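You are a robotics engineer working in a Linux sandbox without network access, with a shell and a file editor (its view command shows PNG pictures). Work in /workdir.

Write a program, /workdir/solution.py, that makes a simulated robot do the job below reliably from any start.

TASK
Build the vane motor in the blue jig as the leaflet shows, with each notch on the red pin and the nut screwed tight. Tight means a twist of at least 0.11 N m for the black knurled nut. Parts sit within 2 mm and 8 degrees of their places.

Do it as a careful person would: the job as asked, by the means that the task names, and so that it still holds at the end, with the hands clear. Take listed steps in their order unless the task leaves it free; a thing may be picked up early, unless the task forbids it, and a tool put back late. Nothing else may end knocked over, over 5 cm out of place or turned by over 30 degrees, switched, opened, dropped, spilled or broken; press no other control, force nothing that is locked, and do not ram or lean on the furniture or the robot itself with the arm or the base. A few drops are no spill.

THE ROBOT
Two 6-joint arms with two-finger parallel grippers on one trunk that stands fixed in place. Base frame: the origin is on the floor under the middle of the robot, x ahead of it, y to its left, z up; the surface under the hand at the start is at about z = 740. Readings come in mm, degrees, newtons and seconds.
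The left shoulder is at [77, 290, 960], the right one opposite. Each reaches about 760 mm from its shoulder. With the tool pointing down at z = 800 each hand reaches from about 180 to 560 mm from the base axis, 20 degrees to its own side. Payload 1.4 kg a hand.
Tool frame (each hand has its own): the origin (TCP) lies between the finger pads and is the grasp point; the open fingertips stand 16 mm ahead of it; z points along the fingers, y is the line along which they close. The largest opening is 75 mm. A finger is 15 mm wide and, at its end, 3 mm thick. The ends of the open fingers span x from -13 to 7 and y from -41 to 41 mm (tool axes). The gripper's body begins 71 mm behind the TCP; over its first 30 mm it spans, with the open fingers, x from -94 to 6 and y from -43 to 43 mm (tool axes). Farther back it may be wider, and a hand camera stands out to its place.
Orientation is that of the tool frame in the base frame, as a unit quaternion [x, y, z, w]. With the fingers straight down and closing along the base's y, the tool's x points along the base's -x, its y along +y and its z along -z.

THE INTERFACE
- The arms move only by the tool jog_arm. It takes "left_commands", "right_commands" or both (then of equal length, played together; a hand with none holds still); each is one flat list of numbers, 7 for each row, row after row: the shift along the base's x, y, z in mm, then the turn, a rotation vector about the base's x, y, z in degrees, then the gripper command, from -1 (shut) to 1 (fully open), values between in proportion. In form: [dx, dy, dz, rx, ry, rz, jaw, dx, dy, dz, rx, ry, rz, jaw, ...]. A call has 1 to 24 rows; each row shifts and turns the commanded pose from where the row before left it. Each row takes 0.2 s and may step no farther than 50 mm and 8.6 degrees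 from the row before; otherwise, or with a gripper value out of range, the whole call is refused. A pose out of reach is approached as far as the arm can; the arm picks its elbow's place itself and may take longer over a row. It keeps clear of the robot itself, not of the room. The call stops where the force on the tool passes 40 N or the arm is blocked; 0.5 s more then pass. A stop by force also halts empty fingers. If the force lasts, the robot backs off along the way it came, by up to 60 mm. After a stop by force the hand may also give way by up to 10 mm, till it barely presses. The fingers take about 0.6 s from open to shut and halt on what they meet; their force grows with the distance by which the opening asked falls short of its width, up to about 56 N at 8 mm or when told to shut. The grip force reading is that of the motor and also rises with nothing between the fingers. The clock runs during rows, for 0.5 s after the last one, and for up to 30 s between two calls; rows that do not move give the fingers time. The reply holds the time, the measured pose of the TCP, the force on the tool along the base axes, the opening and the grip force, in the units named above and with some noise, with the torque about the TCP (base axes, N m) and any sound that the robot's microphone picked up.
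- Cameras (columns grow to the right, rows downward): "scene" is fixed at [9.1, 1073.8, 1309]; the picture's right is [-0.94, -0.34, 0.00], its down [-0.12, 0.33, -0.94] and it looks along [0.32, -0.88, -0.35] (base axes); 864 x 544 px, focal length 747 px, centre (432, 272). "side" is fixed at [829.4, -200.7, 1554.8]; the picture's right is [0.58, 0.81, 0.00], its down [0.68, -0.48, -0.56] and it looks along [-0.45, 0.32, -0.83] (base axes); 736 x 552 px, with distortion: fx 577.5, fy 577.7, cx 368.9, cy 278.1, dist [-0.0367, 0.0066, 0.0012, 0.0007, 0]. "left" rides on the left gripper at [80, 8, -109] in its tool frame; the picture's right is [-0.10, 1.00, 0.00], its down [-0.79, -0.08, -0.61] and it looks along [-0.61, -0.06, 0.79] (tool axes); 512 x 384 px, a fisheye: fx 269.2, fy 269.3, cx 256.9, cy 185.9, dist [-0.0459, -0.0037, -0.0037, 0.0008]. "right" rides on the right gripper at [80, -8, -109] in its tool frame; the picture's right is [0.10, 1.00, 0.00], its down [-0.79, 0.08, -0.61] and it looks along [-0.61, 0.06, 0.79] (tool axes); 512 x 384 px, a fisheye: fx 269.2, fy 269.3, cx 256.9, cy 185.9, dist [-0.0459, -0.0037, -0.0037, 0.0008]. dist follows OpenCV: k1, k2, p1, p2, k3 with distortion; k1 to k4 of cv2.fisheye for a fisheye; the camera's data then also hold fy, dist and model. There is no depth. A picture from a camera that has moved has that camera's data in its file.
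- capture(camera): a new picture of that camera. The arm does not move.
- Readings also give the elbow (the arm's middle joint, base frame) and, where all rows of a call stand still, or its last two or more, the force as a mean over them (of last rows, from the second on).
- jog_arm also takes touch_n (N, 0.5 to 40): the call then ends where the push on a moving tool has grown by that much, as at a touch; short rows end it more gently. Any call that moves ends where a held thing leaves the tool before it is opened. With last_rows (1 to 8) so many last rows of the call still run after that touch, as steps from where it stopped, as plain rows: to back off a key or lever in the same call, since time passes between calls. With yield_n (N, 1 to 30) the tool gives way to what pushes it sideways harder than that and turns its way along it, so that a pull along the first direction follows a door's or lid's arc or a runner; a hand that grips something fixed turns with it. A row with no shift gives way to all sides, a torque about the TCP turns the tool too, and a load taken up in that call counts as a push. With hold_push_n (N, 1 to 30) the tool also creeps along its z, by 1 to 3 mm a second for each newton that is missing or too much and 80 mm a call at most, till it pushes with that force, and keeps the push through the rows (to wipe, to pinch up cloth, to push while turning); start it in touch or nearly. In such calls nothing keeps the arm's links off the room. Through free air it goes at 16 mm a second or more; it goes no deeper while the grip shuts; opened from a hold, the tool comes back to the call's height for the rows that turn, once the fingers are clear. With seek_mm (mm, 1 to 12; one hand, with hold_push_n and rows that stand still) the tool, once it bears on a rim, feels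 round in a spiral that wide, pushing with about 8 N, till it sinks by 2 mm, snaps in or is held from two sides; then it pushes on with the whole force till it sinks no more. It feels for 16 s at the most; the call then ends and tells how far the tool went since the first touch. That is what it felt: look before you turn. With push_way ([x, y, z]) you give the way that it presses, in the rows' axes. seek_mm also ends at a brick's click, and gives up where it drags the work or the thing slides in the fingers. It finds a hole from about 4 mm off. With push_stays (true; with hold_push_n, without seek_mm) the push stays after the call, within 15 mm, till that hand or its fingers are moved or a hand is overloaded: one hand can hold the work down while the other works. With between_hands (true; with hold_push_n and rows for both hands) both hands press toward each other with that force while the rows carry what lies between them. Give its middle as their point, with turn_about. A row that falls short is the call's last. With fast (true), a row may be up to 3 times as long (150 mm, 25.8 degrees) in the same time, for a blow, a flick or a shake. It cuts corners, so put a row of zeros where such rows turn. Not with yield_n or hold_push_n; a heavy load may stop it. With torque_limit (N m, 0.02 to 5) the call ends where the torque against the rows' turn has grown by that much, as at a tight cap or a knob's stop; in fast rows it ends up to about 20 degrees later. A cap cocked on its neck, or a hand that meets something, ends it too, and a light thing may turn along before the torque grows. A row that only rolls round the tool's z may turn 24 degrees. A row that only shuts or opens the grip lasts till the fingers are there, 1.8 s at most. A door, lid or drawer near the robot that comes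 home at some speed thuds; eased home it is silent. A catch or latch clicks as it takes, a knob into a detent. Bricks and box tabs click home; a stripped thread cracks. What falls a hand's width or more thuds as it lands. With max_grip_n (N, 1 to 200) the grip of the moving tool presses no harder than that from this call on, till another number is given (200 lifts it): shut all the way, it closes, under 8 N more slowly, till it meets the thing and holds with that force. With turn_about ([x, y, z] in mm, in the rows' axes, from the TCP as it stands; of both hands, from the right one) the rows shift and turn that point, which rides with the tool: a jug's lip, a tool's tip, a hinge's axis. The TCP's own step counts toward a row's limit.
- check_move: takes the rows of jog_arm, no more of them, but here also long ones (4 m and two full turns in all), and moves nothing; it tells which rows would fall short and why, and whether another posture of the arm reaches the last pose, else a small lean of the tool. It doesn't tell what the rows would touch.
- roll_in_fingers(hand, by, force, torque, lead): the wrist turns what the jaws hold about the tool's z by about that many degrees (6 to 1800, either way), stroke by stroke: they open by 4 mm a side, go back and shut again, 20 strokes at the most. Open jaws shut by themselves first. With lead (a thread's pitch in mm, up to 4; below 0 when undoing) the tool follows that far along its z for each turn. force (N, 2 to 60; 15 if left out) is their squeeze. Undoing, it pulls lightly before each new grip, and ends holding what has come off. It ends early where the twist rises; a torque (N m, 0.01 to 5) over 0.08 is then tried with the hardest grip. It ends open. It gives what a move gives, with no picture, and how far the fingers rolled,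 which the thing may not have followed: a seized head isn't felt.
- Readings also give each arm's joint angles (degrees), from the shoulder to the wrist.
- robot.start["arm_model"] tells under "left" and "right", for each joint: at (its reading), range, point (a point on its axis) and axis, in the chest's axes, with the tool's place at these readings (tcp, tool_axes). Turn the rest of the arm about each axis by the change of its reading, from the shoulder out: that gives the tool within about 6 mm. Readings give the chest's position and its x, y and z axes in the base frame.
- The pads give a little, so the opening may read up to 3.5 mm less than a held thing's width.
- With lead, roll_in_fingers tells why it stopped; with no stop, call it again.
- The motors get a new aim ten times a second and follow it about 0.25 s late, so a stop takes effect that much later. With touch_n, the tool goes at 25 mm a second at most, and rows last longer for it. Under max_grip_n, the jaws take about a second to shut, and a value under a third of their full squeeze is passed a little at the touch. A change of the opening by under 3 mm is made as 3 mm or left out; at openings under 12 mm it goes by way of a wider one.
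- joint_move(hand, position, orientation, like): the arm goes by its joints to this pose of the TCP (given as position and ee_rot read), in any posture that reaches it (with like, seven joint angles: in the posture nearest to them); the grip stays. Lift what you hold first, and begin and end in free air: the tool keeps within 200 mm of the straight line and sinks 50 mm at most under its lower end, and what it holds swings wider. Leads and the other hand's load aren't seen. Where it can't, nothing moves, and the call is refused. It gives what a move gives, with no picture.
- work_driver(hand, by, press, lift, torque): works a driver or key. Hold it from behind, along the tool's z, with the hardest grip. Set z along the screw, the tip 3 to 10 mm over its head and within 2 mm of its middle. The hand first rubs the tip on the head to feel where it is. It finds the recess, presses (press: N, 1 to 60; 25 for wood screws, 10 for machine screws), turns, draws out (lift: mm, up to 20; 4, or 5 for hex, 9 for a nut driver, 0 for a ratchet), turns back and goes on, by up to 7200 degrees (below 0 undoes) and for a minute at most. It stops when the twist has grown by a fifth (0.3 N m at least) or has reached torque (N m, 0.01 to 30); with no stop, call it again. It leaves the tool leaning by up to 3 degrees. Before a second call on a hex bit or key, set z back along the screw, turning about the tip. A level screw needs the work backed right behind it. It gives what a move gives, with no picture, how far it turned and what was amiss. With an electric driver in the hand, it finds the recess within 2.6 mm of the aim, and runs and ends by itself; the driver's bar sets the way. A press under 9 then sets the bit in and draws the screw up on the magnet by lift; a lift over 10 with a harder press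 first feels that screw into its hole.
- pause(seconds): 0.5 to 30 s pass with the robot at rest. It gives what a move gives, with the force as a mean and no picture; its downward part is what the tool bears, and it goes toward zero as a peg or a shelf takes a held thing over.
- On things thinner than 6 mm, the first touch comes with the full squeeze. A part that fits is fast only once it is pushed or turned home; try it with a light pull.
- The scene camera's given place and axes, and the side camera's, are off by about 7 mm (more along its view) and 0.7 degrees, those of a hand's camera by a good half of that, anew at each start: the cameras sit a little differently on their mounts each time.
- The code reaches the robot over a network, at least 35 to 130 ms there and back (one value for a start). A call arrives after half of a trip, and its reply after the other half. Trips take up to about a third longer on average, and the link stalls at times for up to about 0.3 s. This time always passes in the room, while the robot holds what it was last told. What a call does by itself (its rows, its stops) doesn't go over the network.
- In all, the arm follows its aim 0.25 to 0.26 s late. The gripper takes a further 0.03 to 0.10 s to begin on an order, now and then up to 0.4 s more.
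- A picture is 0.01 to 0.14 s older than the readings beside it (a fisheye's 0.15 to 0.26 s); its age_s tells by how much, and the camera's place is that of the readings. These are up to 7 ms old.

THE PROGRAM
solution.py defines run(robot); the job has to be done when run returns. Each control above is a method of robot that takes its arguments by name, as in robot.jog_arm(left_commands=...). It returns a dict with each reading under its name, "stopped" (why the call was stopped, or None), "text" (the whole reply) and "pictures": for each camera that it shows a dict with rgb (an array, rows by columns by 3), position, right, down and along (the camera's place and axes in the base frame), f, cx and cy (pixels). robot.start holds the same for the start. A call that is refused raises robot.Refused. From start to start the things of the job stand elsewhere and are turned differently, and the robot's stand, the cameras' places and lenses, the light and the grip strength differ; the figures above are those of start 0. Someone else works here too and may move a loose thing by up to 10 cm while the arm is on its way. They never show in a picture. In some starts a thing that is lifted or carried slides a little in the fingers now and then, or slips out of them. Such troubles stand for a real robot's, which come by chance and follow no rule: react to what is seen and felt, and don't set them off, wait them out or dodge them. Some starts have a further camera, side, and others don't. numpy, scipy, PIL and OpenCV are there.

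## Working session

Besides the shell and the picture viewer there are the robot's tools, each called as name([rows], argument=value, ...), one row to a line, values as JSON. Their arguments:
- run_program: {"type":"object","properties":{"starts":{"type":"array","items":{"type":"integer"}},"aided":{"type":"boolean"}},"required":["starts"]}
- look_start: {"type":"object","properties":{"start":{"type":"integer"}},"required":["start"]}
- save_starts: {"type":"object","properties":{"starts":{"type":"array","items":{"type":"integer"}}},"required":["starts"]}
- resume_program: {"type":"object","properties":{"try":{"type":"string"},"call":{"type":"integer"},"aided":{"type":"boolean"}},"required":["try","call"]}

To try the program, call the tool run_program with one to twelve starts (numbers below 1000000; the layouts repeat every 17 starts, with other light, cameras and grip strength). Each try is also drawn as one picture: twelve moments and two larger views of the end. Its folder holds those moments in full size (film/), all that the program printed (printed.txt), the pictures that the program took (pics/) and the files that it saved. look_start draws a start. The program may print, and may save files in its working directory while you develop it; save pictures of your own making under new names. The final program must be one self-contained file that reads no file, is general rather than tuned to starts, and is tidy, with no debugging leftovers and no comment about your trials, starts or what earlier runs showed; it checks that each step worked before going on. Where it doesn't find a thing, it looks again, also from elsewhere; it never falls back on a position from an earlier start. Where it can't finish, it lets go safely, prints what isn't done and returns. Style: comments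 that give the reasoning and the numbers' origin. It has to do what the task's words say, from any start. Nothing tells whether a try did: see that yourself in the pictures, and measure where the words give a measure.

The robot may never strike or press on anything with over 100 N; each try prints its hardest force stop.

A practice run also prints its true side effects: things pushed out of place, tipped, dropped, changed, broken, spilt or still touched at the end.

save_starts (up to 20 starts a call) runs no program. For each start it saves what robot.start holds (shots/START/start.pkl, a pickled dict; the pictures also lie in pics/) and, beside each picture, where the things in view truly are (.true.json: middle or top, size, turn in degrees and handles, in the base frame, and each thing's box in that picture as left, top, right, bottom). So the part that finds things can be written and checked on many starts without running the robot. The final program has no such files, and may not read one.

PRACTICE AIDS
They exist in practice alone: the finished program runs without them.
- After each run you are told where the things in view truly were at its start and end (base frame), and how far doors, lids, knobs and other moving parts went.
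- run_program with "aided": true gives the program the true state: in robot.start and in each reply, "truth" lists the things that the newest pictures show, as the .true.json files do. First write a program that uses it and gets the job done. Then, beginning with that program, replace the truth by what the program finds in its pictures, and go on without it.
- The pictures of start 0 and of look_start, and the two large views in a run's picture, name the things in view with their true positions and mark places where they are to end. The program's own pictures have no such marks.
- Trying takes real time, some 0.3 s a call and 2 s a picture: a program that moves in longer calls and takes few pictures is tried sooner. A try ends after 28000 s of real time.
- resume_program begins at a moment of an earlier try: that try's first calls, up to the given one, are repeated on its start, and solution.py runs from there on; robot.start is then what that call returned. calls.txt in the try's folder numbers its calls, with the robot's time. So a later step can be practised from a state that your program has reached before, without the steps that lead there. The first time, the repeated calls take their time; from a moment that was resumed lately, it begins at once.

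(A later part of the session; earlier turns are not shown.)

```bash
cd /workdir && cat src/g_job.py
```

```text
# ---------------------------------------------------------------- taking a thing and seating it

def report(twist):  # DEBUG
    return (twist * [1, 1, 1, 57.3, 57.3, 57.3]).round(1)  # DEBUG


SIGHT = rotation([0, -np.arctan2(80, 125), 0])  # tool axes, turned so that z runs from the camera to the fingertips


class Hole:
    """Where round the believed place the way in may lie, given the spots that were tried in vain."""

    SPOTS = np.stack(np.meshgrid(*[np.arange(-3, 3.1, 0.25)] * 2), -1).reshape(-1, 2)

    def __init__(self, play):
        self.play, self.chance = play, np.exp(-0.5 * (self.SPOTS ** 2).sum(1))

    def missed(self, spot):
        self.chance *= 1 - 0.6 * np.exp(-0.5 * (((self.SPOTS - spot) / self.play) ** 2).sum(1))

    def likeliest(self):
        return self.SPOTS[self.chance.argmax()]


class Hand:
    """One arm's dealings with one thing."""

    def __init__(self, bench, way):
        self.bench, self.way, self.arm, self.thing = bench, way, way.arm, way.thing
        self.shape, self.part = way.grips.shape, way.grips.part
        self.held = self.gripped = inverse(way.hold)  # the thing in the tool frame: now, and at the grip
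        self.jig = bench.calibration.jig  # as this hand's newest picture shows it
        self.seat, self.touched, self.blind = way.seat, False, False
        self.place = inverse(self.jig) @ way.seat.frame

    def holding(self):
        """The pads give, so the opening reads up to 3.5 mm under the width."""
        return self.arm.jaw == -1 and max(1.5, self.part.width - 4.5) < self.arm.opening < self.part.width + 2

    def hover(self):
        """Looks down on the thing from the safe height, or from aside if the robot's beam is in the way."""
        arm, frame = self.arm, self.thing.frame
        self.bench.call(arm)
        arm.set_jaw(self.part.span)
        view = raised(frame @ self.way.hold, max(30, SAFE - frame[2, 3] - self.part.tips))
        self.blind = max(arm.hidden(tool, self.thing) for tool in (view, frame @ self.way.hold)) > 0.6
        if self.blind:
            view = min(self.bench.views_of(arm, frame, 8), key=lambda other: np.linalg.norm(gap(view, other)[3:]))
        arm.travel(view)
        if not self.bench.check_round(self.thing, arm.look()):
            self.thing.balked.append(heading(arm.tool()))
            raise Lost(f'the {self.shape.name} is not where it was')

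    def look_closely(self):
        """Fits the thing again from just above, where the arm has the errors that it will have at the grip."""
        before, picture = self.thing.frame, self.arm.look()
        there = self.bench.check(self.thing, picture, 10)
        if self.thing.strayed and self.shape in (NUT, UPTURNED[NUT]):
            self.bench.check_nut(self.thing, picture)
        if self.thing.shape is not self.shape or abs(yaw_of(inverse(before) @ self.thing.frame)) > 20:
            raise Trouble(f'the {self.shape.name} is turned otherwise than it seemed from above')
        if not there:
            raise Lost(f'the {self.shape.name} is not where it was')

    def feel_bench(self):
        """Finds a small thing's distance: it lies where the line of sight meets the bench that the tips touch."""
        arm = self.arm
        if arm.touch_down(raised(self.thing.frame @ self.way.hold, -self.part.tips)):
            picture = arm.look()
            level = min(carry(picture.tool, picture.fingers.corners(side))[:, 2].min() for side in (1, -1))
            sight = self.thing.frame[:3, 3] - picture.camera[:3, 3]
            guess = pose(sight * (level - self.thing.frame[2, 3]) / sight[2]) @ self.thing.frame
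            fit = best_fit(self.shape, search(self.shape, guess, picture, 4, 0.8) + [guess], picture,
                           spread([3, 3, 0.1], 0.3), blockers=self.bench.things(self.thing))
            print('   felt', fit.count, round(fit.support, 2), report(gap(self.thing.frame, fit.frame)), 'level', round(level, 1), arm.reply[arm.hand + '_ft_force'])  # DEBUG
            if self.blind:
                self.thing.frame[2, 3] = level
            elif fit.support > 0.5:
                self.bench.update(self.thing, fit.frame)

    def close_in(self):
        """Brings the open fingers round the thing, until they stand well for the grip.

        The fingers centre the thing between them, and the picture tells where it sits along
        them. But a thin part needs the right height, and a vane needs the right corner.
        """
        arm, part, goal = self.arm, self.part, self.thing.frame @ self.way.hold
        thin = part.top - part.tips < 8
        allowed = np.array([1.2, 2.5, 3.0] if self.shape is VANE else [2.0, 2.5, 1.2 if thin else 2.5])
        for attempt in range(7):
            miss = gap(goal, arm.tool())
            along = miss[:3] @ upright(0, 0, 0, heading(arm.tool()))[:3, :3] + 1.5 * UP * (self.shape is VANE)
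            print('   at', along.round(1), report(miss)[3:])  # DEBUG
            if (np.abs(along) < allowed * (1 + attempt / 5)).all():
                return
            if attempt > 0 and along[2] > 6:
                break
            if np.abs(along[:2]).max() < 4 and abs(along[2]) < allowed[2]:
                arm.peck(goal, TIPS.mean(0), 0, False)
            else:
                arm.drop_in(goal)
        self.thing.balked.append(heading(goal))
        raise Trouble(f'the fingers do not get round the {self.shape.name}')

    def take(self):
        arm, part, hold = self.arm, self.part, self.way.hold
        arm.span = part.span
        arm.set_jaw(part.wide)
        arm.travel(raised(self.thing.frame @ hold, part.top - part.tips + 11))
        if not self.blind:
            self.look_closely()
        if part.needs_feeling(self.thing):
            self.feel_bench()
            arm.drop_in(self.thing.frame @ hold)
        else:
            arm.line(self.thing.frame @ hold, 50)
        self.close_in()
        arm.grip(0)
        arm.play(max_grip_n=200)
        print('   gripped', arm.opening, arm.reply[arm.hand + '_finger_force'])  # DEBUG
        picture = arm.look()
        if not self.holding():
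            self.thing.balked.append(heading(picture.tool))
            raise Lost(f'the fingers shut without the {self.shape.name}')
        if self.thing.slot is not None:
            self.bench.check(self.thing, picture, 4)
        self.gripped = inverse(picture.tool) @ self.thing.frame
        if self.shape is VANE:  # measured: a slanting look puts it too far off, by 1 mm at a lean of 30 degrees
            self.gripped = pose(SIGHT[:, 2] * -self.way.lean / 30) @ self.gripped
        self.gripped[1, 3] = 0
        shifts = () if self.shape.on_side else (-3, -1.5, 1.5, 3)  # on its side, a thing fits too poorly to choose
        self.see_held(picture, [(pose(SIGHT[:, 0] * x), 0.05) for x in shifts], 0)
        if self.shape in PLATES:
            frame = picture.tool @ self.held
            self.held = inverse(picture.tool) @ to_notch(frame, picture, frame)
        self.gripped = self.held
        self.thing.slot, self.thing.balked, arm.load, arm.span = None, [], part.weight, 75

    def see_held(self, picture, changes, strictness):
        """Measures how the thing sits in the fingers: as at the grip, or after one of the changes.

        The smaller the thing, the less one picture tells about its distance, so there each fit
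        keeps to its guess. A change has to earn its handicap in support, and each millimetre
        by which a guess needs correcting counts against it by the strictness.
        """
        if not self.holding():
            raise Lost(f'the {self.shape.name} is not in the fingers')
        doubt, axes = spread([1.2, 0.5, self.part.width / 100], [1, 1.5, 1.5]), picture.tool[:3, :3] @ SIGHT
        self.held, least, samples = self.gripped, 0, 0
        for change, handicap in [(np.eye(4), 0), *changes] * (self.shape.name != 'vane'):  # a vane hardly shows
            guess = picture.tool @ change @ self.gripped
            fit = Fit(self.shape, guess, [picture], doubt, axes)
            samples = samples or fit.count + 5  # a guess gains nothing by hiding the edges that speak against it
            correction = abs(gap(guess, fit.frame)[:3] @ axes[:, 0])
            merit = min(fit.support, fit.found.sum() / samples) - handicap - strictness * correction
            if handicap == 0 or merit > least and fit.support > 0.5: print('   held', fit.count, round(fit.support, 2), report(gap(self.gripped, inverse(picture.tool) @ fit.frame)), 'total', report(gap(inverse(self.way.hold), inverse(picture.tool) @ fit.frame)), 'anew' * (handicap > 0), round(merit, 2))  # DEBUG
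            if merit > least and fit.support > 0.5:
                self.held, least = inverse(picture.tool) @ fit.frame, merit
            if handicap == 0 and merit > 0.75:
                break
        LOG.notes.append(('held', len(LOG.log), self.shape.name, inverse(picture.camera) @ picture.tool @ self.held, inverse(picture.camera) @ picture.tool @ self.gripped))  # DEBUG

    def see_jig(self, picture, span=0):
        """Fits the jig, so that the arm's remaining errors drop out of the place of the seat."""
        blockers = self.bench.stack(self.jig) + [Thing(self.shape, picture.tool @ self.held)] * self.holding()
        guesses = [self.jig] + (search(JIG, self.jig, picture, span, 1.5) if span else [])
        fit = best_fit(JIG, guesses, picture, spread(3, 0.7), blockers=blockers, reach=6)
        print('   jig', fit.count, round(fit.support, 2), report(gap(self.jig, fit.frame)), 'tilt', round(tilt_of(fit.frame), 2))  # DEBUG
        LOG.notes.append(('jig', len(LOG.log), 'jig', inverse(picture.camera) @ fit.frame))  # DEBUG
        if fit.support > 0.5:
            self.jig = fit.frame
        if self.shape is VANE:  # the rotor has some play in its socket
            rotor = self.bench.built[2]
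            blockers = [thing for thing in blockers if thing.shape is not ROTOR]
            play = spread([0.7, 0.7, 0.3], [0.2, 0.2, 4])
            fit = Fit(ROTOR, self.jig @ rotor.frame, [picture], play, blockers=blockers)
            print('   rotor', fit.count, round(fit.support, 2), report(gap(self.jig @ rotor.frame, fit.frame)))  # DEBUG
            if fit.support > 0.6:
                frame = inverse(self.jig) @ fit.frame
                frame = upright(*np.clip(frame[:2, 3], -0.8, 0.8), rotor.frame[2, 3], yaw_of(frame))
                self.place, rotor.frame = frame @ inverse(rotor.frame) @ self.place, frame

    def see(self, span=0):
        """The thing may slide toward the fingertips, and once it has met something, swing between the pads."""
        picture, middle = self.arm.look(), pose(TIPS.mean(0))
        slides = [(pose(UP * slide), 0.05) for slide in (2, 4, 6)]
        swings = [(moved(middle, np.radians([0, 0, 0, 0, swing, 0])) @ inverse(middle), 0.15)
                  for swing in (-20, -12, -6, 6, 12, 20) if self.touched]
        self.see_held(picture, slides + swings, 0.2)
        self.see_jig(picture, span)
        drift = self.way.hold @ self.held
        if tilt_of(drift) > 10 or (self.part.period and abs(yaw_of(drift)) > 15):
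            raise Trouble(f'the {self.shape.name} sits askew in the fingers')

    def target(self, rise, spot=(0, 0)):
        """The tool's pose that holds the thing this far over its seat."""
        return self.jig @ raised(self.place, rise) @ pose((*spot, 0)) @ inverse(self.held)

    def miss(self):
        """How far the thing is from its seat, as a twist in the seat's axes."""
        return gap(np.eye(4), inverse(self.jig @ self.place) @ self.arm.tool() @ self.held)

    def approach(self):
        """Looks from well over the jig, and comes down to the gate; the aim is set right before anything is near."""
        arm, seat = self.arm, self.seat
        arm.travel(self.target(seat.clear + 16), self.part.tips)
        self.see(8)
        arm.follow([arm.reaching(self.target(rise)) for rise in sorted({seat.gate + 5, seat.clear + 5})[::-1]], 60)
        self.see()

    def press(self, ledge):
        """Follows the thing down for as long as it sinks, and returns the height at which it stops."""
        while max(0.5, self.seat.aim + 2.5) < (rise := self.miss()[2]) < ledge - 1:
            ledge = rise
            self.arm.line(self.target(max(rise - 14, self.seat.aim)), 40, False)
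            print('  lower', report(self.miss()), self.arm.reply[self.arm.hand + '_ft_force'])  # DEBUG
        return rise

    def insert(self):
        """Pecks at the gate until the thing goes in, and so on at every later ledge, until it is seated."""
        arm, seat = self.arm, self.seat
        self.approach()
        ledge, hole, blocked = seat.gate, Hole(seat.play), False
        for attempt in range(24):
            miss, spot = self.miss(), hole.likeliest()
            leaning = np.degrees(np.hypot(*miss[3:5])) > (3 if self.shape is VANE else 1.5) + attempt / 8
            askew = leaning or np.hypot(*(miss[:2] - spot)) > 3.5  # beyond what the wrist alone can put right
            print('  over', round(ledge, 1), report(miss), spot, 'askew' * int(askew), 'high' * int(miss[2] > seat.gate + 11))  # DEBUG
            if miss[2] > seat.gate + 11:  # it has come down on the end of the thread
                self.approach()
                continue
            if askew:
                arm.drop_in(self.target(ledge + 4, spot))
            else:
                lift = blocked or miss[2] < ledge + 1.5
                arm.peck(self.target(ledge, spot), self.held[:3, 3], min(8, ledge - seat.aim), lift)
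                self.touched = True
                print('  peck', report(self.miss()), arm.reply[arm.hand + '_ft_force'])  # DEBUG
                if (rise := self.press(ledge)) < ledge - 2.5:
                    ledge, hole = rise, Hole(seat.play)
            blocked = not askew
            self.see()
            # The fingers may be what stops it: a thing that stays a little high, but right
            # over its seat, is let go in the end, and the look afterward decides.
            miss = self.miss()
            if miss[2] < seat.loose + 1.5 * (attempt > 5 and np.hypot(*miss[:2]) < 0.8):
                return
            if blocked:
                hole.missed(miss[:2])
        raise Trouble(f'the {self.shape.name} does not go in')

    def sink(self):
        """Takes a vane on down its slot as far as the fingers have room, and taps it along to its place.

        Nothing guides it that way: the shoulder's arc carries it up to 3 mm as it goes down,
        and so may a long fall, or a hard squeeze that is suddenly let off.
        """
        arm, obstacles = self.arm, self.bench.obstacles(self.thing)

        def room(rise):
            points = carry(self.held @ inverse(raised(self.way.seat.frame, rise)), obstacles)
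            return min(Fingers(opening).clearance(points) for opening in (self.part.width, self.part.ajar))

        rise = self.seat.aim
        while room(rise - 1) > 2.5:
            rise -= 1
< truncated lines 267-328 >
...f.bench.update(self.thing, fit.frame)
        if self.shape is ROTOR:  # its square has some play in the socket
            self.place = self.place @ upright(0, 0, 0, yaw_of(inverse(home) @ fit.frame))
        miss = gap(home, fit.frame)  # one side may rest on something; fits show up to 1 mm of such a slant by chance
        return miss[2] + max(1, self.shape.radius * np.hypot(*miss[3:5])) < 3

    def verify(self):
        """Looks whether the part lies home, if need be from more sides; if so it counts as built in."""
        for view in [None, *self.bench.views_of(self.arm, self.jig @ self.place, 3)]:
            if view is not None:
                self.arm.travel(view)
            picture = self.arm.look()
            self.see_jig(picture, 0 if view is None else 8)
            if self.lies_home(picture):
                self.bench.loose.remove(self.thing)
                self.bench.built.append(Thing(self.shape, upright(*self.place[:3, 3], yaw_of(self.place))))
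                return
        raise Trouble(f'the {self.shape.name} does not lie home')


class Spanner(Hand):
    """Screws the nut down in strokes, as far round as an arm can go without letting go."""

    TRAVEL, PITCH = 8, 1.25  # from where the nut catches down to the bearing, and of the thread
    OPENING = 50
    # The robot's stop goes by the torque beyond its own friction, so 0.16 N m pass the 0.11 asked.
    # At this squeeze the pads slip near 0.27 N m, which keeps a late stop from harming the thread.
    TORQUE, SQUEEZE = 0.16, 40

    def __init__(self, bench):
        grips, frame = Grips(bench.arms, NUT), raised(bench.calibration.jig @ bench.built.pop().frame, -self.TRAVEL)
        grip, sweep = grips.longest_turn(frame, (0, self.TRAVEL), self.OPENING, bench.obstacles())
        super().__init__(bench, Way(Thing(NUT, frame), grips, grip, Seat(frame)))
        self.sweep, self.rise = min(sweep - YAW_STEP, 200), self.TRAVEL
        self.idle = [0.1]  # torque readings of strokes that ran free: the wrist's own friction
        print('== spanner call', LOG.base + len(LOG.log), self.arm.hand, grips.kinds[grip[0]][1:], 'cost 0 sweep', self.sweep)  # DEBUG
        if self.sweep < 40:
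            raise Trouble('no arm can turn the nut')

    def arc(self, end, rise):
        """Joint waypoints round the shaft, to this many degrees clockwise from the start of a stroke."""
        start = wrapped(-yaw_of(inverse(self.jig @ self.place) @ self.arm.tool() @ self.held) - 100) + 100
        return [self.arm.reaching(self.jig @ self.place @ upright(0, 0, rise, -angle) @ self.way.hold)
                for angle in np.linspace(start, end, int(abs(end - start) / 10) + 2)[1:]]

    def measure(self):
        """Finds how high the nut still stands, and brings the open fingers round it."""
        picture = self.arm.look()
        self.see_jig(picture, 6)
        seat = self.jig @ self.place
        guesses = [raised(seat, self.rise + change) for change in (0, -2, 2)]
        fit = best_fit(NUT, guesses, picture, spread([0.4, 0.4, 3], 0.3))
        if fit.support > 0.45:
            self.rise = np.clip(gap(seat, fit.frame)[2], 0, self.TRAVEL)
        print('  nut', fit.count, round(fit.support, 2), round(gap(seat, fit.frame)[2], 1), 'hand', report(self.miss()), [(t['centre'][2], t['yaw']) for t in LOG.log[-1][2].get('truth', []) if 'nut' in t['name']])  # DEBUG
        for _ in range(3):
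            if np.abs(self.miss()[:3] - UP * self.rise).max() > 2.5:
                self.arm.drop_in(self.target(self.rise))

    def stroke(self, degrees, speed):
        """Grips, turns, lets go and turns back; tells whether the nut resisted."""
        arm = self.arm
        arm.grip(0)
        arm.play(max_grip_n=self.SQUEEZE)
        if not self.holding():
            raise Trouble('the fingers shut without the nut')
        self.rise = max(0, self.rise - degrees / 360 * self.PITCH)
        stop = arm.follow(self.arc(degrees, self.rise - 1), speed, False, torque_limit=self.TORQUE)
        # The robot may miss a twist that rises within a row; then the reading at the end shows it.
        twist = arm.reply[arm.hand + '_ft_torque'][2]
        resisted = 'torque' in stop or 'left the tool' in stop or twist > np.median(self.idle) + self.TORQUE
        self.idle += [twist] * (not stop and not resisted)
        resisted &= self.holding()  # fingers that have slid off the top tell nothing
        print('   stroke', degrees, report(self.miss()), arm.reply[arm.hand + '_ft_force'], twist, arm.opening, arm.reply[arm.hand + '_finger_force'], stop[:90] or None)  # DEBUG
        arm.grip(self.OPENING)
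        arm.play()
        arm.follow(self.arc(0, self.rise))
        return resisted

    def tighten(self):
        """The nut is tight when it is seen down on the bearing and resists two strokes in a row.

        Pads that slip fast over the knurl may show little torque, so near the end every
        other stroke is a short, slow one.
        """
        self.bench.call(self.arm)
        self.arm.set_jaw(self.OPENING)
        self.arm.travel(self.target(self.rise + 10))
        self.see_jig(self.arm.look(), 8)
        self.arm.line(self.target(self.rise), 50)
        resisted, short = 0, False
        for _ in range(int(self.TRAVEL / self.PITCH * 360 / self.sweep) + 24):
            self.measure()
            if resisted > 1 and self.rise < 2:
                return
            if resisted > 3:
                raise Trouble(f'the nut jams {self.rise:.0f} mm over the bearing')
            short = resisted > 0 or (self.rise < 1.2 and not short)
            resisted = resisted + 1 if self.stroke(*((30, 20) if short else (self.sweep, 160))) else 0
        raise Trouble('the nut does not get tight')


# ---------------------------------------------------------------- the job

def stacked(height, clear, gate, loose=1.5):
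    """A seat on the jig's axis, from heights over the bench."""
    return Seat(upright(0, 0, height), clear - height, gate - height, loose)


# The leaflet's order. The posts end at 67, the rotor's body at 57.5, its shaft at 70.5, its thread
# at 84. The fingers cannot follow the upper bearing into its pocket, nor a vane into its slot:
# those are let go once they are guided, and slide the rest of the way.
STEPS = [(BEARING, stacked(21, 67, 24, 1.6)), (LOWER_PLATE, stacked(24, 67, 67)), (ROTOR, stacked(8, 34, 34)),
         (CYLINDER, stacked(34, 84, 67)), *[(VANE, Seat(None, 23.3, 23.3, 19.5, 17, (1.0, 0.5)))] * 4,
         (UPPER_PLATE, stacked(58, 84, 70.5)), (BEARING, stacked(63, 84, 70.5, 5)), (NUT, stacked(79, 84, 84, 2.5))]
PATIENCE, MOVES = 12, 45  # mishaps, and moves of parts, after which the job is given up


class Job:
    def __init__(self, robot):
        self.arms = [Arm(robot, hand) for hand in ('left', 'right')]
        self.bench = Bench(self.arms)
        self.hand, self.spanner, self.failures, self.moves = None, None, 0, 0

    def seats(self, shape, seat):
        """The places that are still open for this shape."""
        jig = self.bench.calibration.jig
        if isinstance(shape, Fallen):  # it is first righted on the bench, and taken anew from there
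            thing = next(thing for thing in self.bench.loose if thing.shape is shape)
            return [Seat(stop @ upright(0, 0, 0, yaw) @ shape.swung)
                    for stop in self.bench.stops(thing) for yaw in (0, 180)]
        if shape is not VANE:
            return [seat.at(jig @ seat.frame)]
        slots = [self.bench.built[2].frame @ upright(0, 0, 26.2, yaw) @ pose((14.7, 0, 0)) for yaw in range(0, 360, 90)]
        return [seat.at(jig @ slot) for slot in slots if all(apart(slot, part.frame) > 7 for part in self.bench.built)]

    def plan(self, shape, seat):
        """The next move: straight into the jig, or if that is too awkward, to a stop on the bench."""
        bench, grips, seats = self.bench, Grips(self.arms, shape), self.seats(shape, seat)
        things = [thing for thing in bench.loose if thing.shape is shape]
        things = [thing for thing in things if apart(thing.frame, bench.calibration.jig) < 45] or things
        taking = [grips.taking(thing, bench.obstacles(thing)) for thing in things]
        putting = [grips.putting(seat, bench.obstacles(things[0])) for seat in seats]
        ways = [[grips.best_way(thing, seat, take, put, grips.turns()) for seat, put in zip(seats, putting)]
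                for thing, take in zip(things, taking)]
        # The vanes are paired with the slots so that none is left with a slot that it cannot reach.
        count = min(len(things), len(seats))
        pairings = [list(zip(some, others)) for some in itertools.combinations(range(len(things)), count)
                    for others in itertools.permutations(range(len(seats)), count)]
        pairs = min(pairings, key=lambda pairs: sum(min(ways[t][s].cost, 20) for t, s in pairs))
        t, s = min(pairs, key=lambda pair: ways[pair[0]][pair[1]].cost)
        best = self.relay(ways[t][s], putting[s] if shape is VANE else np.min(putting, axis=0))
        if best.cost == np.inf and self.arms[0].bend > 15:
            for arm in self.arms:  # better a shaky arm than none
                arm.bend -= 7
            return self.plan(shape, seat)
        if best.cost == np.inf:
            raise Trouble(f'no arm can bring the {shape.name} to the jig')
        return best

    def relay(self, best, putting):
        """The way to a stop on the bench that is better than this straight one, or else this one."""
        thing, grips, obstacles = best.thing, best.grips, self.bench.obstacles(best.thing)
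        options = [grips, Grips(self.arms, FALLEN, ENDWISE)] if thing.shape is FALLEN else [grips]
        taking = [option.taking(thing, obstacles) for option in options]
        if best.cost > min(table.min() for table in taking) + putting.min() + 3:
            for stop in self.bench.stops(thing):
                stopping = [option.taking(Thing(thing.shape, stop), obstacles) for option in options]
                onward = grips.onward(stopping[0], putting)
                ways = [option.by_way_of(thing, Seat(stop), take, put, onward)
                        for option, take, put in zip(options, taking, stopping)]
                best = min(best, *ways, key=lambda way: way.cost)
        return best

    def move(self, shape, seat):
        """Makes one move; the plan is made anew if the close look shows things otherwise."""
        self.moves += 1
        if self.moves > MOVES:
            raise Trouble(f'the {shape.name} is moved about in vain')
        for _ in range(3):
            shape = next(thing.shape for thing in self.bench.loose if thing.shape.name == shape.name)
            way = self.plan(shape, seat)
            print('==', shape.name + ' off its foot' * isinstance(shape, Fallen), 'call', LOG.base + len(LOG.log), way.arm.hand, way.grips.kinds[way.grip[0]][1:], 'endwise' * (way.grips.part is ENDWISE), 'cost', round(way.cost, 1), 'at', way.thing.frame[:2, 3].round(), 'to', way.seat.frame[:3, 3].round(), 'yaws', [round(heading(f @ way.hold)) for f in (way.thing.frame, way.seat.frame)])  # DEBUG
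            self.hand = hand = Hand(self.bench, way)
            hand.hover()
            costs = way.grips.taking(way.thing, self.bench.obstacles(way.thing))
            if way.thing.shape is shape and costs[way.grip] < way.taking + 0.8:
                break
        hand.take()
        if way.seat.gate == 0:
            return hand.set_down(way.seat)
        if hand.blind:  # nothing has shown how it sits in the fingers
            return hand.put_aside()
        checkpoint(self)  # DEBUG
        try:
            hand.insert()
            if shape is VANE:
                hand.sink()
        except Lost:  # right over its seat it may well have dropped home, which the look afterward shows
            if np.hypot(*hand.miss()[:2]) > 6:
                raise
            print('!! dropped over its seat')  # DEBUG
        hand.let_go(hand.part.ajar)
        hand.verify()

    def tighten(self):
        self.hand = self.spanner
        self.hand.tighten()

    def free_hand(self):
        """Takes the working hand up, and stands what it still holds on the bench."""
        hand = self.hand
        hand.arm.span = 75
        if hand is self.spanner or not hand.holding():
            if hand.arm.load:  # it has dropped, so it is to be sought under the hand
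                hand.thing.frame = upright(*hand.arm.tool()[:2, 3], TABLE, yaw_of(hand.thing.frame))
            hand.arm.load = 0
            if hand.arm.jaw == -1:
                hand.arm.grip(hand.part.ajar)
            hand.arm.line(raised(hand.arm.tool(), 30), 60, False)
        else:
            hand.put_aside()

    def recover(self, trouble):
        """Puts things right for another try of the step that went wrong."""
        self.failures += 1
        if self.hand is None or self.failures > PATIENCE:
            raise trouble
        print(f'Trying again, because {trouble}.')
        print('!!', trouble)  # DEBUG
        try:
            self.free_hand()
        except Trouble as further:
            return self.recover(further)
        if isinstance(trouble, Lost) and self.hand is not self.spanner:
            self.bench.seek(self.hand.thing)

    def attempt(self, step, *arguments):
        """Tries one step and tells whether it worked."""
        checkpoint(self)  # DEBUG
        self.hand = None
        try:
            step(*arguments)
        except Trouble as trouble:
            self.recover(trouble)
            return False
        return True

    def build(self):
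        self.bench.survey()
        while len(self.bench.built) < len(STEPS):
            if self.spanner: break  # DEBUG
            self.attempt(self.move, *STEPS[len(self.bench.built)])
        if self.spanner: self.bench.built.append(Thing(NUT, raised(self.spanner.place, 8)))  # DEBUG
        self.spanner = Spanner(self.bench)
        while not self.attempt(self.tighten):
            pass
        self.hand = None

    def left_to_do(self):
        parts = [] if self.spanner else [shape.name for shape, _ in STEPS[len(self.bench.built):]]
        return ', '.join([f'fit the {name}' for name in parts] + ['tighten the nut'])

    def withdraw(self):
        """Stands down whatever is still held, and takes both hands away from the work."""
        if self.hand is not None:
            self.free_hand()
        for arm in self.arms:
            self.bench.park(arm)


def run(robot):
    job = Job(robot) if not RESUME else resumed(robot)
    try:
        job.build()
    except (Trouble, ValueError) as trouble:  # the latter if a fit or a plan has nothing to go on
        if not isinstance(trouble, Trouble): __import__('traceback').print_exc()  # DEBUG
        print(f'Not done: {job.left_to_do()}. Stopped because {trouble}.')
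    try:
        job.withdraw()
    except Trouble as trouble:
        print(f'Not done: take the hands away. Stopped because {trouble}.')
```

```bash
cd /workdir && cat src/c_arm.py
```

```text
# ---------------------------------------------------------------- the arms

JOINTS = [0, 1, 3, 4, 5, 6]  # of the seven that the robot lists, one is fixed
SHOULDER, ELBOW, WRIST = 1, 2, [3, 4, 5]
# How far friction lets each joint trail its aim, measured by small steps; each arm refines it.
TRAIL = np.radians([0.25, 0.75, 0.6, 0.45, 0.5, 0.35])
# A pulse of one row moves a wrist joint once it passes the trail, then by 1 / 2.3 of the rest.
PULSE_GAIN = 2.3
STIFFNESS = np.array([80, 80, 80, 40, 10, 10]) * 1000.0  # N mm per radian, from the force readings
SAFE = TABLE + 100  # the tallest thing, the finished motor, stands 88 mm high
# The robot lets no corner of the fingers, the gripper or the camera come nearer
# than x = 160 under z = 860, where its own beam is, nor within 70 mm of the
# axis of the arm's own shoulder (found with check_move).
BEAM_X, BEAM_Z, MAST = 160 + 6, 860 + 8, 70 + 25
# An arm's unknown errors, in this order, and how large each tends to be.
OFFSET, SAG, BASE, EYE = slice(0, 6), slice(6, 12), slice(12, 15), slice(15, 21)
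ERROR_SIZES = np.r_[np.radians([2.5] * 6), np.radians([0.01, 0.3, 0.3, 0.6, 0.6, 0.01]) / 100,
                    [8, 5, 5], spread(4, 0.4)]


def hand_corners(opening):
    """The corners of fingers, body and camera in the tool frame, as columns; the four of the tips come first."""
    fingers = [(x, opening / 2 + y, z) for x, y, z in (
        (7, 4, 16), (-6, 4, 16), (7, 18, -35), (-60, 18, -35), (10, 27, -50), (-98, 27, -50))]
    fixed = [(-96, 43, -88), (104, 18, -118), (95, 18, -97)]
    return np.array([[x, side * y, z, 1] for x, y, z in fingers + fixed for side in (1, -1)]).T


class Kinematics:
    """Where one arm's tool is for given joint readings, as the motors have it and in truth."""

    def __init__(self, start, hand):
        self.hand, self.side = hand, 1 if hand == 'left' else -1
        model, camera = start['arm_model'][hand], start['pictures'][hand]
        chest = pose(start['chest position'], squared(start['chest axes']))
        self.zero = np.radians(model['at'])[JOINTS]
        self.limits = np.radians(model['range'])[JOINTS].T
        self.pivots = carry(chest, model['point'])[JOINTS]
        axes = np.array(model['axis'])[JOINTS] @ chest[:3, :3].T
        self.axes = axes / np.linalg.norm(axes, axis=1)[:, None]
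        self.home = chest @ pose(model['tcp'], squared(model['tool_axes']))
        self.mount = inverse(self.home) @ pose(
            camera['position'], squared([camera['right'], camera['down'], camera['along']]))
        self.errors = np.zeros(len(ERROR_SIZES))
        self.bend = 29  # the least for the elbow: a straighter arm creeps, and reads forces that are not there
        self.span = 75  # the opening that its moves leave room for

    def chain(self, joints):
        """The tool's pose by the model, and its twist for a unit turn of each joint."""
        turns, pivots = rotation(self.axes * (joints - self.zero)[..., None]), self.pivots[..., None]
        links = pose((pivots - turns @ pivots)[..., 0], turns)
        frames = np.stack(list(itertools.accumulate(np.moveaxis(links, -3, 0), np.matmul)), -3)
        tool = frames[..., -1, :, :] @ self.home
        axes = frames[..., :3, :3] @ self.axes[..., None]
        arms = (frames[..., :3, :3] @ pivots)[..., 0] + frames[..., :3, 3] - tool[..., None, :3, 3]
        return tool, np.concatenate([skew(arms) @ axes, axes], -2)[..., 0].swapaxes(-1, -2)

    def solve(self, frame, joints):
        """Joint angles for a pose, starting from the given ones, and whether they reach it."""
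        weight = np.array([1, 1, 1, 200, 200, 200])
        for _ in range(16):
            tool, slopes = self.chain(joints)
            error, slopes = (gap(tool, frame) * weight)[..., None], slopes.swapaxes(-1, -2) * weight
            size = np.linalg.norm(error, axis=-2, keepdims=True)
            if size.max() < 0.02:
                break
            normal = slopes @ slopes.swapaxes(-1, -2) + np.eye(6) * np.minimum(100, 5 * size)
            step = np.linalg.solve(normal, slopes @ error)[..., 0]
            step *= 0.6 / np.maximum(0.6, np.abs(step).max(-1, keepdims=True))
            joints = np.clip(joints + step, *self.limits)
        return joints, size[..., 0, 0] < 0.02

    def levers(self, joints):
        """The lever of the hand's weight about each joint; the weight sits 100 mm behind the TCP."""
        tool, slopes = self.chain(joints)
        return -(slopes[..., :3, :] + 100 * skew(tool[..., :3, 2]) @ slopes[..., 3:, :])[..., 2, :]

    def true_joints(self, joints):
        joints = joints + self.errors[OFFSET]
        return joints + self.errors[SAG] * self.levers(joints)

    def truly(self, joints):
        return pose(self.errors[BASE]) @ self.chain(self.true_joints(joints))[0]

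    def eye(self):
        """The camera in the tool frame."""
        return moved(self.mount, self.errors[EYE])

    def joints_for(self, frames, span=None):
        """The readings at which the tool is truly at these poses, and the degrees left to any limit.

        Those are -inf where a pose is out of reach.
        """
        way = frames[..., :2, 3] - self.pivots[0, :2]
        azimuth = np.degrees(np.arctan2(way[..., 1], way[..., 0]))
        roll = wrapped(heading(frames) - azimuth)
        guess = np.stack(np.broadcast_arrays(-self.side * azimuth, 40, 75, 60, 90, self.side * roll), -1)
        joints, reached = self.solve(pose(-self.errors[BASE]) @ frames, np.radians(guess))
        joints = joints - self.errors[SAG] * self.levers(joints) - self.errors[OFFSET]
        low = np.maximum(self.limits[0], np.radians([-180, -180, self.bend, -180, 0, -180]))
        room = np.degrees(np.minimum(joints - low, self.limits[1] - joints).min(-1))
        x, y, z, _ = np.moveaxis(self.chain(joints)[0] @ hand_corners(span or self.span), -2, 0)
        clear = ((x > BEAM_X) | (z > BEAM_Z)) & (np.hypot(x - self.pivots[0, 0], y - self.pivots[0, 1]) > MAST)
        return joints, np.where(reached & clear.all(-1), room, -np.inf)

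    def hidden(self, frames, thing):
        """The share of a thing's top that the beam's edge (x = 157, z = 850 in pictures) hides from the camera."""
        x, _, z = np.moveaxis((frames @ self.mount)[..., :3, 3], -1, 0)
        middle, radius = carry(thing.frame, UP * thing.shape.high[2]), thing.shape.radius + 5
        shadow = 157 + (157 - x) * (850 - middle[2]) / np.maximum(z - 850, 1)
        return ramp(shadow, middle[0] - radius, middle[0] + radius)

    def reaching(self, frame):
        """The readings for a pose; if it is too far the wrist leans in, if too near the hand moves out."""
        joints, room = self.joints_for(frame)
        if room > 1:
            return joints
        way = np.r_[frame[:2, 3] - self.pivots[0, :2], 0]
        axis = np.cross(way, UP) / np.linalg.norm(way)
        changes = [change for size in np.r_[0.5:6:0.5, 6:45:3] for change in (
            np.r_[0, 0, 0, np.radians(size) * axis], [2 * size, 0, 0, 0, 0, 0],
            np.r_[0, 0, 0, np.radians(size) * UP], np.r_[0, 0, 0, np.radians(-size) * UP])]
        joints, room = self.joints_for(moved(frame, np.array(changes)))
        if room.max() <= 1:
            raise Trouble(f'the {self.hand} arm cannot reach {frame[:3, 3].round()}')
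        return joints[np.argmax(room > 1)]

    def straight(self, start, goal):
        """Joint waypoints, 20 mm apart, of the straight way between two poses."""
        twist = gap(start, goal)
        count = int(np.linalg.norm(twist[:3]) / 20) + 1
        return [self.reaching(moved(start, twist * (k + 1) / count)) for k in range(count)]


class Arm(Kinematics):
    """Moves one arm. Every move is laid out in joint angles, because friction acts joint by joint."""

    def __init__(self, robot, hand):
        super().__init__(robot.start, hand)
        self.robot, self.rows = robot, []
        self.aim, self.jaw, self.load = self.zero.copy(), 1.0, 0.0
        self.bias, self.trail = np.zeros(6), TRAIL.copy()  # bias: against unmodelled weight
        self.breakaway = TRAIL[WRIST]
        self.adrift = False  # after a stop, until the robot's command is known again
        self.refused = []    # joint aims that the robot would not go to
        self.note(robot.start)

    def note(self, reply):
        """Keeps the readings of a reply: the angles, good to 0.06 degrees, refined by the pose."""
        self.reply = reply
        listed = np.radians(reply[self.hand + '_joint angles'])[JOINTS]
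        read = pose(reply[self.hand + '_position'], Rotation.from_quat(reply[self.hand + '_ee_rot']).as_matrix())
        tool, slopes = self.chain(listed)
        weight = np.radians(0.06) / spread(0.15, 0.06)
        error, slopes = gap(tool, read) * weight, slopes * weight[:, None]
        self.joints = listed + np.linalg.solve(slopes.T @ slopes + np.eye(6), slopes.T @ error)
        self.opening = reply[self.hand + '_grip_width']

    def tool(self):
        return self.truly(self.joints)

    def slopes_at(self, point):
        """The twist of a point of the tool for a unit turn of each joint."""
        tool, slopes = self.chain(self.true_joints(self.joints))
        return lever(tool[:3, :3] @ point) @ slopes

    def resting(self, joints):
        """The aims that hold the joints there, midway in their friction, with the load in the hand."""
        return joints + self.bias + self.load * self.chain(joints)[1][..., 2, :] / STIFFNESS

    def queue(self, aims):
        """Adds rows that take the command through these joint aims; a step over the limits is split."""
        for aim in np.clip(aims, *self.limits):
            whole = gap(self.chain(self.aim)[0], self.chain(aim)[0])
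            count = int(max(np.linalg.norm(whole[:3]) / 48, np.degrees(np.linalg.norm(whole[3:])) / 8.3)) + 1
            frames = self.chain(np.linspace(self.aim, aim, count + 1))[0]
            self.rows += [[*step[:3], *np.degrees(step[3:]), self.jaw]
                          for step in gap(frames[:-1], frames[1:]).round(9)]
            self.aim = aim

    def order(self, control, **arguments):
        """Calls one of the robot's controls; returns why it fell short, if it did."""
        try:
            self.note(control(**arguments))
            why = self.reply['stopped'] or 'out of reach' * ('out of reach' in self.reply['text'])
        except self.robot.Refused as refusal:
            why = str(refusal)
        if why:
            if 'torque' not in why: print('!! STOP call', LOG.base + len(LOG.log), why[:70], [line[:150] for line in self.reply['text'].split('\n') if 'out of reach' in line])  # DEBUG
            self.refused += [self.aim] * (why == 'out of reach')
            self.aim, self.adrift = self.joints.copy(), True
        return why

    def play(self, **options):
        """Sends the queued rows. A stop is trouble, except that under a torque limit it is returned."""
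        rows, self.rows, why = self.rows, [], ''
        while rows and not why:
            commands = {self.hand + '_commands': np.ravel(rows[:24]).tolist()}
            rows, why = rows[24:], self.order(self.robot.jog_arm, **commands, **options)
        if why and 'torque_limit' in options:
            return why
        if self.adrift:
            self.regain()
        if why:
            raise (Lost if 'left the tool' in why else Trouble)(f'the {self.hand} arm fell short: {why}')
        return ''

    def regain(self):
        """After a stop the robot's command is unknown; a joint move to the present pose sets it anew."""
        self.aim, self.adrift = self.joints.copy(), False
        self.order(self.robot.joint_move, hand=self.hand, position=self.reply[self.hand + '_position'],
                   orientation=self.reply[self.hand + '_ee_rot'], like=self.reply[self.hand + '_joint angles'])

    def glide(self, path, speed):
        """Queues a ride through joint aims at up to speed (mm/s; 4 mm count as a degree of the tool).

        It always ends at 30 mm/s, so that the joints always trail alike when they stop.
        """
        path = np.array([self.aim, *path])
        twists = (self.chain((path[1:] + path[:-1]) / 2)[1] @ np.diff(path, axis=0)[..., None])[..., 0]
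        shifts, turns = np.linalg.norm(twists.reshape(-1, 2, 3), axis=2).T
        marks = np.r_[0, np.cumsum(np.maximum(shifts, 4 * np.degrees(turns)) + 1e-3)]
        for count in itertools.count(1):
            row = np.arange(count)
            pace = np.minimum(np.minimum(12 + 10 * row, 6 + 7 * row[::-1]), 0.2 * speed)
            if pace.sum() >= marks[-1]:
                break
        at = np.cumsum(pace) / pace.sum() * marks[-1]
        self.queue(np.stack([np.interp(at, marks, column) for column in path.T], 1))

    def follow(self, path, speed=160, free=True, **options):
        """Goes through joint waypoints, each aim leading by what its joint trails.

        free: nothing is touched, so a joint that was running at the end shows by its miss
        how far off its lead is.
        """
        path = np.array([self.joints, *path])
        steps = np.diff(path, axis=0)
        lead = self.trail * np.tanh(3 * steps / self.trail)
        self.queue([self.resting(path[0]) + lead[0]])
        self.glide(self.resting(path[1:]) + lead, speed)
        self.queue([self.aim] * 2)
        stop = self.play(**options)
        if free and np.linalg.norm(gap(self.truly(path[-1]), self.tool())[:3]) > 12:  # far more than friction explains
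            print('!! adrift', LOG.base + len(LOG.log), report(gap(self.truly(path[-1]), self.tool())), np.degrees(self.joints).round())  # DEBUG
            return self.regain()
        miss = np.clip(path[-1] - self.joints, -0.01, 0.01) * (free & (np.abs(steps[-1]) > 1.2 * self.trail))
        self.bias += 0.2 * miss
        self.trail = np.clip(self.trail + 0.2 * miss * np.sign(steps[-1]), 0.5 * TRAIL, 2 * TRAIL)
        if np.abs(self.bias).max() > np.radians(1):  # more than weight explains: the command is not as reckoned
            print('!! bias', LOG.base + len(LOG.log), np.degrees(self.bias).round(1))  # DEBUG
            self.bias = np.zeros(6)
            self.regain()
        LOG.notes.append(('follow', len(LOG.log), steps[-1], path[-1] - self.joints, self.bias.copy(), self.trail.copy(), free, self.load))  # DEBUG
        return stop

    def line(self, goal, speed=80, free=True):
        """Moves the tool straight to a pose."""
        self.follow(self.straight(self.tool(), goal), speed, free)

    def drop_in(self, goal):
        """Comes down onto a pose anew from 10 mm above: a short, direct move would end in a jump."""
        for rise in (10, 0):
            self.follow([self.reaching(raised(goal, rise))], 60)

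    def touch_down(self, goal):
        """Goes down to a pose and beyond, and tells whether something stopped the tool.

        A free move ends at most 4 mm high. The last aim, 14 mm beyond, presses with 6 N.
        """
        for depth in (8, 14):
            self.line(raised(goal, -depth), 30, False)
            if self.tool()[2, 3] > goal[2, 3] - depth + 4.5:
                return True
        return False

    def travel(self, goal, hang=0.0):
        """Goes up to the safe height, across by the joints and down. hang: of a load, under the tips."""
        level = SAFE + 18 + hang
        start = self.tool()
        if apart(start, goal) < 20 and np.linalg.norm(gap(start, goal)[3:]) < 0.15:
            return self.line(goal, 120)
        over = raised(goal, max(0, level - goal[2, 3]))
        path = self.straight(start, raised(start, max(0, level - start[2, 3])))
        for joints in np.linspace(path[-1], self.reaching(over), 9)[1:]:
            between = self.truly(joints)
            path.append(self.reaching(raised(between, max(0, level - between[2, 3]))))
        self.follow(path + self.straight(over, goal) * int(over[2, 3] > goal[2, 3]))

    def peck(self, goal, point, depth, lift):
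        """Brings a point of the tool down onto its goal, aiming depth (mm) beyond it.

        Friction makes a slow push end in a jump of millimetres, but a short pulse moves a
        wrist joint by tenths. So the wrist aims the point (after a lift, if it rests on something)
        and then the shoulder alone comes down. Each millimetre of depth presses with 0.4 N.
        """
        slopes, used = self.slopes_at(point), [SHOULDER, *WRIST]
        error = gap(self.tool() @ pose(point), goal @ pose(point))
        step, start = np.zeros(6), self.joints
        step[used] = np.linalg.solve(slopes[[0, 1, 2, 5]][:, used], error[[0, 1, 2, 5]])
        taps = np.clip(step[WRIST], -0.025, 0.025)
        down = np.eye(6)[SHOULDER] * -np.sign(slopes[2, SHOULDER])
        high = self.resting(start) - lift * down * (self.trail + np.radians(0.8))
        self.queue([high] * (2 if lift else 1))
        high[WRIST] += taps
        pulse = high.copy()
        pulse[WRIST] += self.breakaway * np.tanh(taps / 0.0007) + (PULSE_GAIN - 1) * taps
        low = high.copy()
        low[SHOULDER] = (self.resting(start) + step + down * (self.trail + depth / abs(slopes[2, SHOULDER])))[SHOULDER]
        self.queue([pulse, high, (high + low) / 2, low, low, low])
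        self.play()
        # What a tap fell short by shows how much of the pulse went into breaking away.
        short = (taps - (self.joints - start)[WRIST]) * np.sign(taps) * (np.abs(taps) > 0.001)
        self.breakaway = np.clip(self.breakaway + np.clip(0.7 * short, -0.003, 0.003), 0.002, 0.03)
        LOG.notes.append(('peck', len(LOG.log), step, self.joints - start, self.breakaway.copy()))  # DEBUG

    def set_jaw(self, opening):
        """Sets the opening for the next rows; the 75 mm span the command's range in proportion."""
        self.jaw = opening / 37.5 - 1

    def grip(self, opening):
        """Queues taking the strain off the joints, so that nothing jumps, and then moving the fingers."""
        self.queue([self.resting(self.joints)] * 2)
        self.set_jaw(opening)
        self.queue([self.aim] * 2)

    def capture(self):
        return Picture(self, self.robot.capture(camera=self.hand)['pictures'][self.hand])

    def look(self):
        """A picture taken at rest. A stretched arm creeps on for a while, and its pictures lag by degrees."""
        picture = self.capture()
        for _ in range(4 if np.degrees(self.joints[ELBOW]) < 50 else 0):
            if self.order(self.robot.pause, seconds=0.5):
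                self.regain()
            earlier, picture = picture, self.capture()
            if (drift := picture.drift(earlier)) > 0.3: print('   drift', round(drift, 1), round(np.degrees(self.joints[ELBOW])))  # DEBUG
            if picture.drift(earlier) < 0.5:
                break
        return picture
```

```bash
cd /workdir && sed -n 262,332p src/g_job.py; cat dev/t108.py; cat dev/t103.py
```

```text
            return min(Fingers(opening).clearance(points) for opening in (self.part.width, self.part.ajar))

        rise = self.seat.aim
        while room(rise - 1) > 2.5:
            rise -= 1
        arm.line(self.target(rise), 40, False)
        for attempt in range(5):
            self.see()
            miss = self.miss()
            print('  true', report(miss), rise)  # DEBUG
            if miss[2] > self.seat.loose + 1.5:
                raise Trouble('the vane has come out of its slot')
            if abs(miss[0]) < 0.6 or attempt == 4:
                break
            arm.peck(self.target(min(miss[2], rise + 1)), self.held[:3, 3], 0, False)
        arm.grip(0)
        arm.play(max_grip_n=2)

    def set_down(self, seat):
        """Stands the thing on the bench, going down until it no longer follows."""
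        self.place = inverse(self.jig) @ seat.frame
        self.arm.travel(self.target(12), 35)  # of all things the rotor hangs lowest
        self.arm.touch_down(self.target(0))
        print('  set down', report(gap(self.jig @ self.place, self.arm.tool() @ self.held)), self.arm.reply[self.arm.hand + '_ft_force'], np.degrees(self.arm.joints).round())  # DEBUG
        self.let_go(self.part.wide)
        self.thing.frame[2, 3] = TABLE  # however it sat in the fingers

    def put_aside(self):
        """Stands the thing at the free place that this grip reaches best."""
        grips, obstacles = self.way.grips, self.bench.obstacles(self.thing)
        tables = [(grips.taking(Thing(self.shape, stop), obstacles)[self.way.grip[0]], stop)
                  for stop in self.bench.stops(self.thing)]
        costs, stop = min(tables, key=lambda pair: pair[0].min())
        self.set_down(Seat(stop @ upright(0, 0, 0, (costs.argmin() - self.way.grip[1]) * grips.step)))

    def let_go(self, opening):
        """Opens the fingers and draws them straight up, clear of the thing."""
        arm = self.arm
        self.thing.frame = arm.tool() @ self.held
        self.bench.update(self.thing, self.thing.frame)
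        arm.load = 0
        arm.grip(opening)
        arm.play()  # the fingers may begin half a second late, and a moving hand would fling the thing
        arm.line(raised(arm.tool(), max(25, self.shape.high[2] - self.part.tips + 10)), 60)
        arm.grip(75)
        arm.play()

    def lies_home(self, picture):
        """Whether a picture shows the part in its seat. If it shows it higher up, that place is kept."""
        home, blockers = self.jig @ self.place, [Thing(JIG, self.jig), *self.bench.stack(self.jig)]
        if self.shape is VANE:  # its edges are lost in the slot's, but its red top is plain
            top = carry(home, [[x, y, 23.6] for x in range(-4, 5, 2) for y in (-1, 0, 1)])
            red = picture.red(top) & picture.in_view(top, blockers)
            print('  placed', red.sum(), round(red.mean(), 2), report(np.zeros(6)), [(t['centre'], t['yaw'], t['tilt']) for t in LOG.log[-1][2].get('truth', []) if 'vane' in t['name'] and t['centre'][2] > 770])  # DEBUG
            LOG.notes.append(('placed', len(LOG.log), 'vane'))  # DEBUG
            return red.mean() > 0.5
        fit = best_fit(self.shape, [raised(home, rise) for rise in (0, 2, 4, 7)], picture,
                       spread([0.7, 0.7, 1.5], [2, 2, 4]), blockers=blockers)
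        print('  placed', fit.count, round(fit.support, 2), report(gap(home, fit.frame)), [(t['centre'], t['yaw'], t['tilt']) for t in LOG.log[-1][2].get('truth', []) if t['name'].split()[-1] in self.shape.name and t['centre'][2] > 760])  # DEBUG
        LOG.notes.append(('placed', len(LOG.log), self.shape.name, inverse(picture.camera) @ fit.frame))  # DEBUG
        if fit.support < 0.5:
            return False
        if self.shape is NUT:  # the bearing has much its outline; only the nut is a third as bright as the plate
            top, plate = (picture.colours(carry(fit.frame, hoop(*circle)))[:, 0] for circle in ((9, 16), (24, -11)))
            if np.median(top) > 0.42 * np.percentile(plate, 75):
                return False
        self.bench.update(self.thing, fit.frame)
        if self.shape is ROTOR:  # its square has some play in the socket
            self.place = self.place @ upright(0, 0, 0, yaw_of(inverse(home) @ fit.frame))
        miss = gap(home, fit.frame)  # one side may rest on something; fits show up to 1 mm of such a slant by chance
        return miss[2] + max(1, self.shape.radius * np.hypot(*miss[3:5])) < 3
"""history of the vanes' true places: t108.py RUN first last"""
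import sys,pickle,numpy as np
run,a,b=sys.argv[1],int(sys.argv[2]),int(sys.argv[3])
s,log,notes=pickle.load(open(f'/workdir/runs/{run}/log.pkl','rb')); last=None
for i in range(a,min(b,len(log))):
    n,k,r=log[i]; T=r.get('truth') or []
    ro=[t for t in T if 'rotor' in t['name'] and t['centre'][2]>780]
    if not ro: continue
    ax=np.array(ro[0]['centre'][:2])
    row=(ro[0]['centre'],ro[0]['yaw'],sorted((tuple(int(v) for v in np.array(t['centre'][:2])-ax),int(t['centre'][2]),t['tilt']) for t in T if 'vane' in t['name'] and t['centre'][2]>770 and np.hypot(*(np.array(t['centre'][:2])-ax))<25))
    if row!=last: print(i+1,n,len(next((v for kk,v in k.items() if 'commands' in kk),[]))//7,*row)
    last=row
"""each vane's true radius after release, before the nut is turned, and at the end"""
import re,glob,sys,numpy as np,pickle,collections
C=[collections.Counter() for _ in range(3)]
for run in sorted(r for a in sys.argv[1:] for r in glob.glob('runs/'+a+'*')):
    try: T=open(run+'/trace.txt').read(); s,log,notes=pickle.load(open(run+'/log.pkl','rb'))
    except: continue
    m=re.search(r'== spanner call (\d+)',T); u=re.search(r'== upper plate call (\d+)',T)
    if not m: continue
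    axis=None; hist=collections.defaultdict(list)
    for i,(n,k,r) in enumerate(log):
        for t in r.get('truth') or []:
            if 'rotor' in t['name'] and t['centre'][2]==786: axis=np.array(t['centre'][:2])
            if 'vane' in t['name'] and t['centre'][2] in (785,786) and axis is not None and t['tilt']<5:
                d=np.array(t['centre'][:2])-axis
                if np.hypot(*d)<22: hist[round(np.degrees(np.arctan2(d[1],d[0]))/90)%4].append((i,np.hypot(*d)))
    out=[]
    for k in sorted(hist):
        h=hist[k]; v=[h[0][1],[r for i,r in h if i<=int(m[1])][-1],h[-1][1]]
        for c,x in zip(C,v): c[round(x)]+=1
        out.append('%d: %.0f %.0f %.0f'%(k*90,*v))
    print(run[5:],' | '.join(out))
    del log
for c in C: print(sorted(c.items()))
```

```bash
cd /workdir && ls runs | tail -20; ls runs/061_start326; grep -n "==" runs/061_start326/trace.txt | cut -c1-200
```

```text
053_start320
054_start304
055_start304
056_start304
057_start304
058_start315
059_start318
060_start318
061_start321
061_start322
061_start323
061_start324
061_start325
061_start326
061_start327
061_start328
061_start329
061_start330
061_start331
061_start332
calls.txt
ck_109.pkl
ck_116.pkl
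ck_138.pkl
ck_145.pkl
ck_200.pkl
ck_208.pkl
ck_227.pkl
ck_236.pkl
ck_257.pkl
ck_264.pkl
ck_280.pkl
ck_288.pkl
ck_299.pkl
ck_315.pkl
ck_326.pkl
ck_336.pkl
ck_34.pkl
ck_347.pkl
ck_44.pkl
ck_58.pkl
ck_66.pkl
ck_79.pkl
ck_89.pkl
film
film.png
log.pkl
pics
printed.txt
solution.py
trace.txt
44:== bearing call 34 right (8, 1.6666666666666665)  cost 1.1 at [ 432. -279.] to [448.   3. 761.] yaws [6, 97]
62:== lower plate call 58 left (0, 1.0)  cost 0.6 at [439. 113.] to [448.   3. 764.] yaws [89, 67]
86:== rotor call 79 right (0, 1.0)  cost 0.9 at [ 297. -176.] to [448.   3. 748.] yaws [16, 109]
108:== cylinder call 109 right (8, 1.6666666666666665)  cost 1.4 at [373.  -1.] to [448.   3. 774.] yaws [150, 85]
130:== vane call 138 right (8, 3)  cost 2.7 at [ 354. -170.] to [448.  17. 774.] yaws [93, 91]
182:== vane call 200 right (16, 6)  cost 2.8 at [ 455. -165.] to [463.   2. 774.] yaws [93, 1]
210:== vane call 227 right (30, -5)  cost 4.1 at [ 421. -168.] to [448. -13. 774.] yaws [93, 90]
243:== vane call 257 right (24, -5)  cost 4.3 at [ 387. -170.] to [433.   0. 774.] yaws [93, 7]
267:== upper plate call 280 left (0, 1.0)  cost 0.1 at [522. 128.] to [448.   3. 798.] yaws [73, 73]
287:== bearing call 299 left (-8, 0.33333333333333337)  cost 1.5 at [544.  45.] to [448.   3. 803.] yaws [90, -149]
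289:== bearing call 303 left (24, 3.0)  cost 2.3 at [544.  43.] to [448.   3. 803.] yaws [-6, -119]
308:== nut call 326 left (0, 1.0)  cost 0.1 at [270. -36.] to [448.   3. 819.] yaws [-30, 61]
327:== spanner call 347 left (8, 1.6666666666666665) cost 0 sweep 200
```

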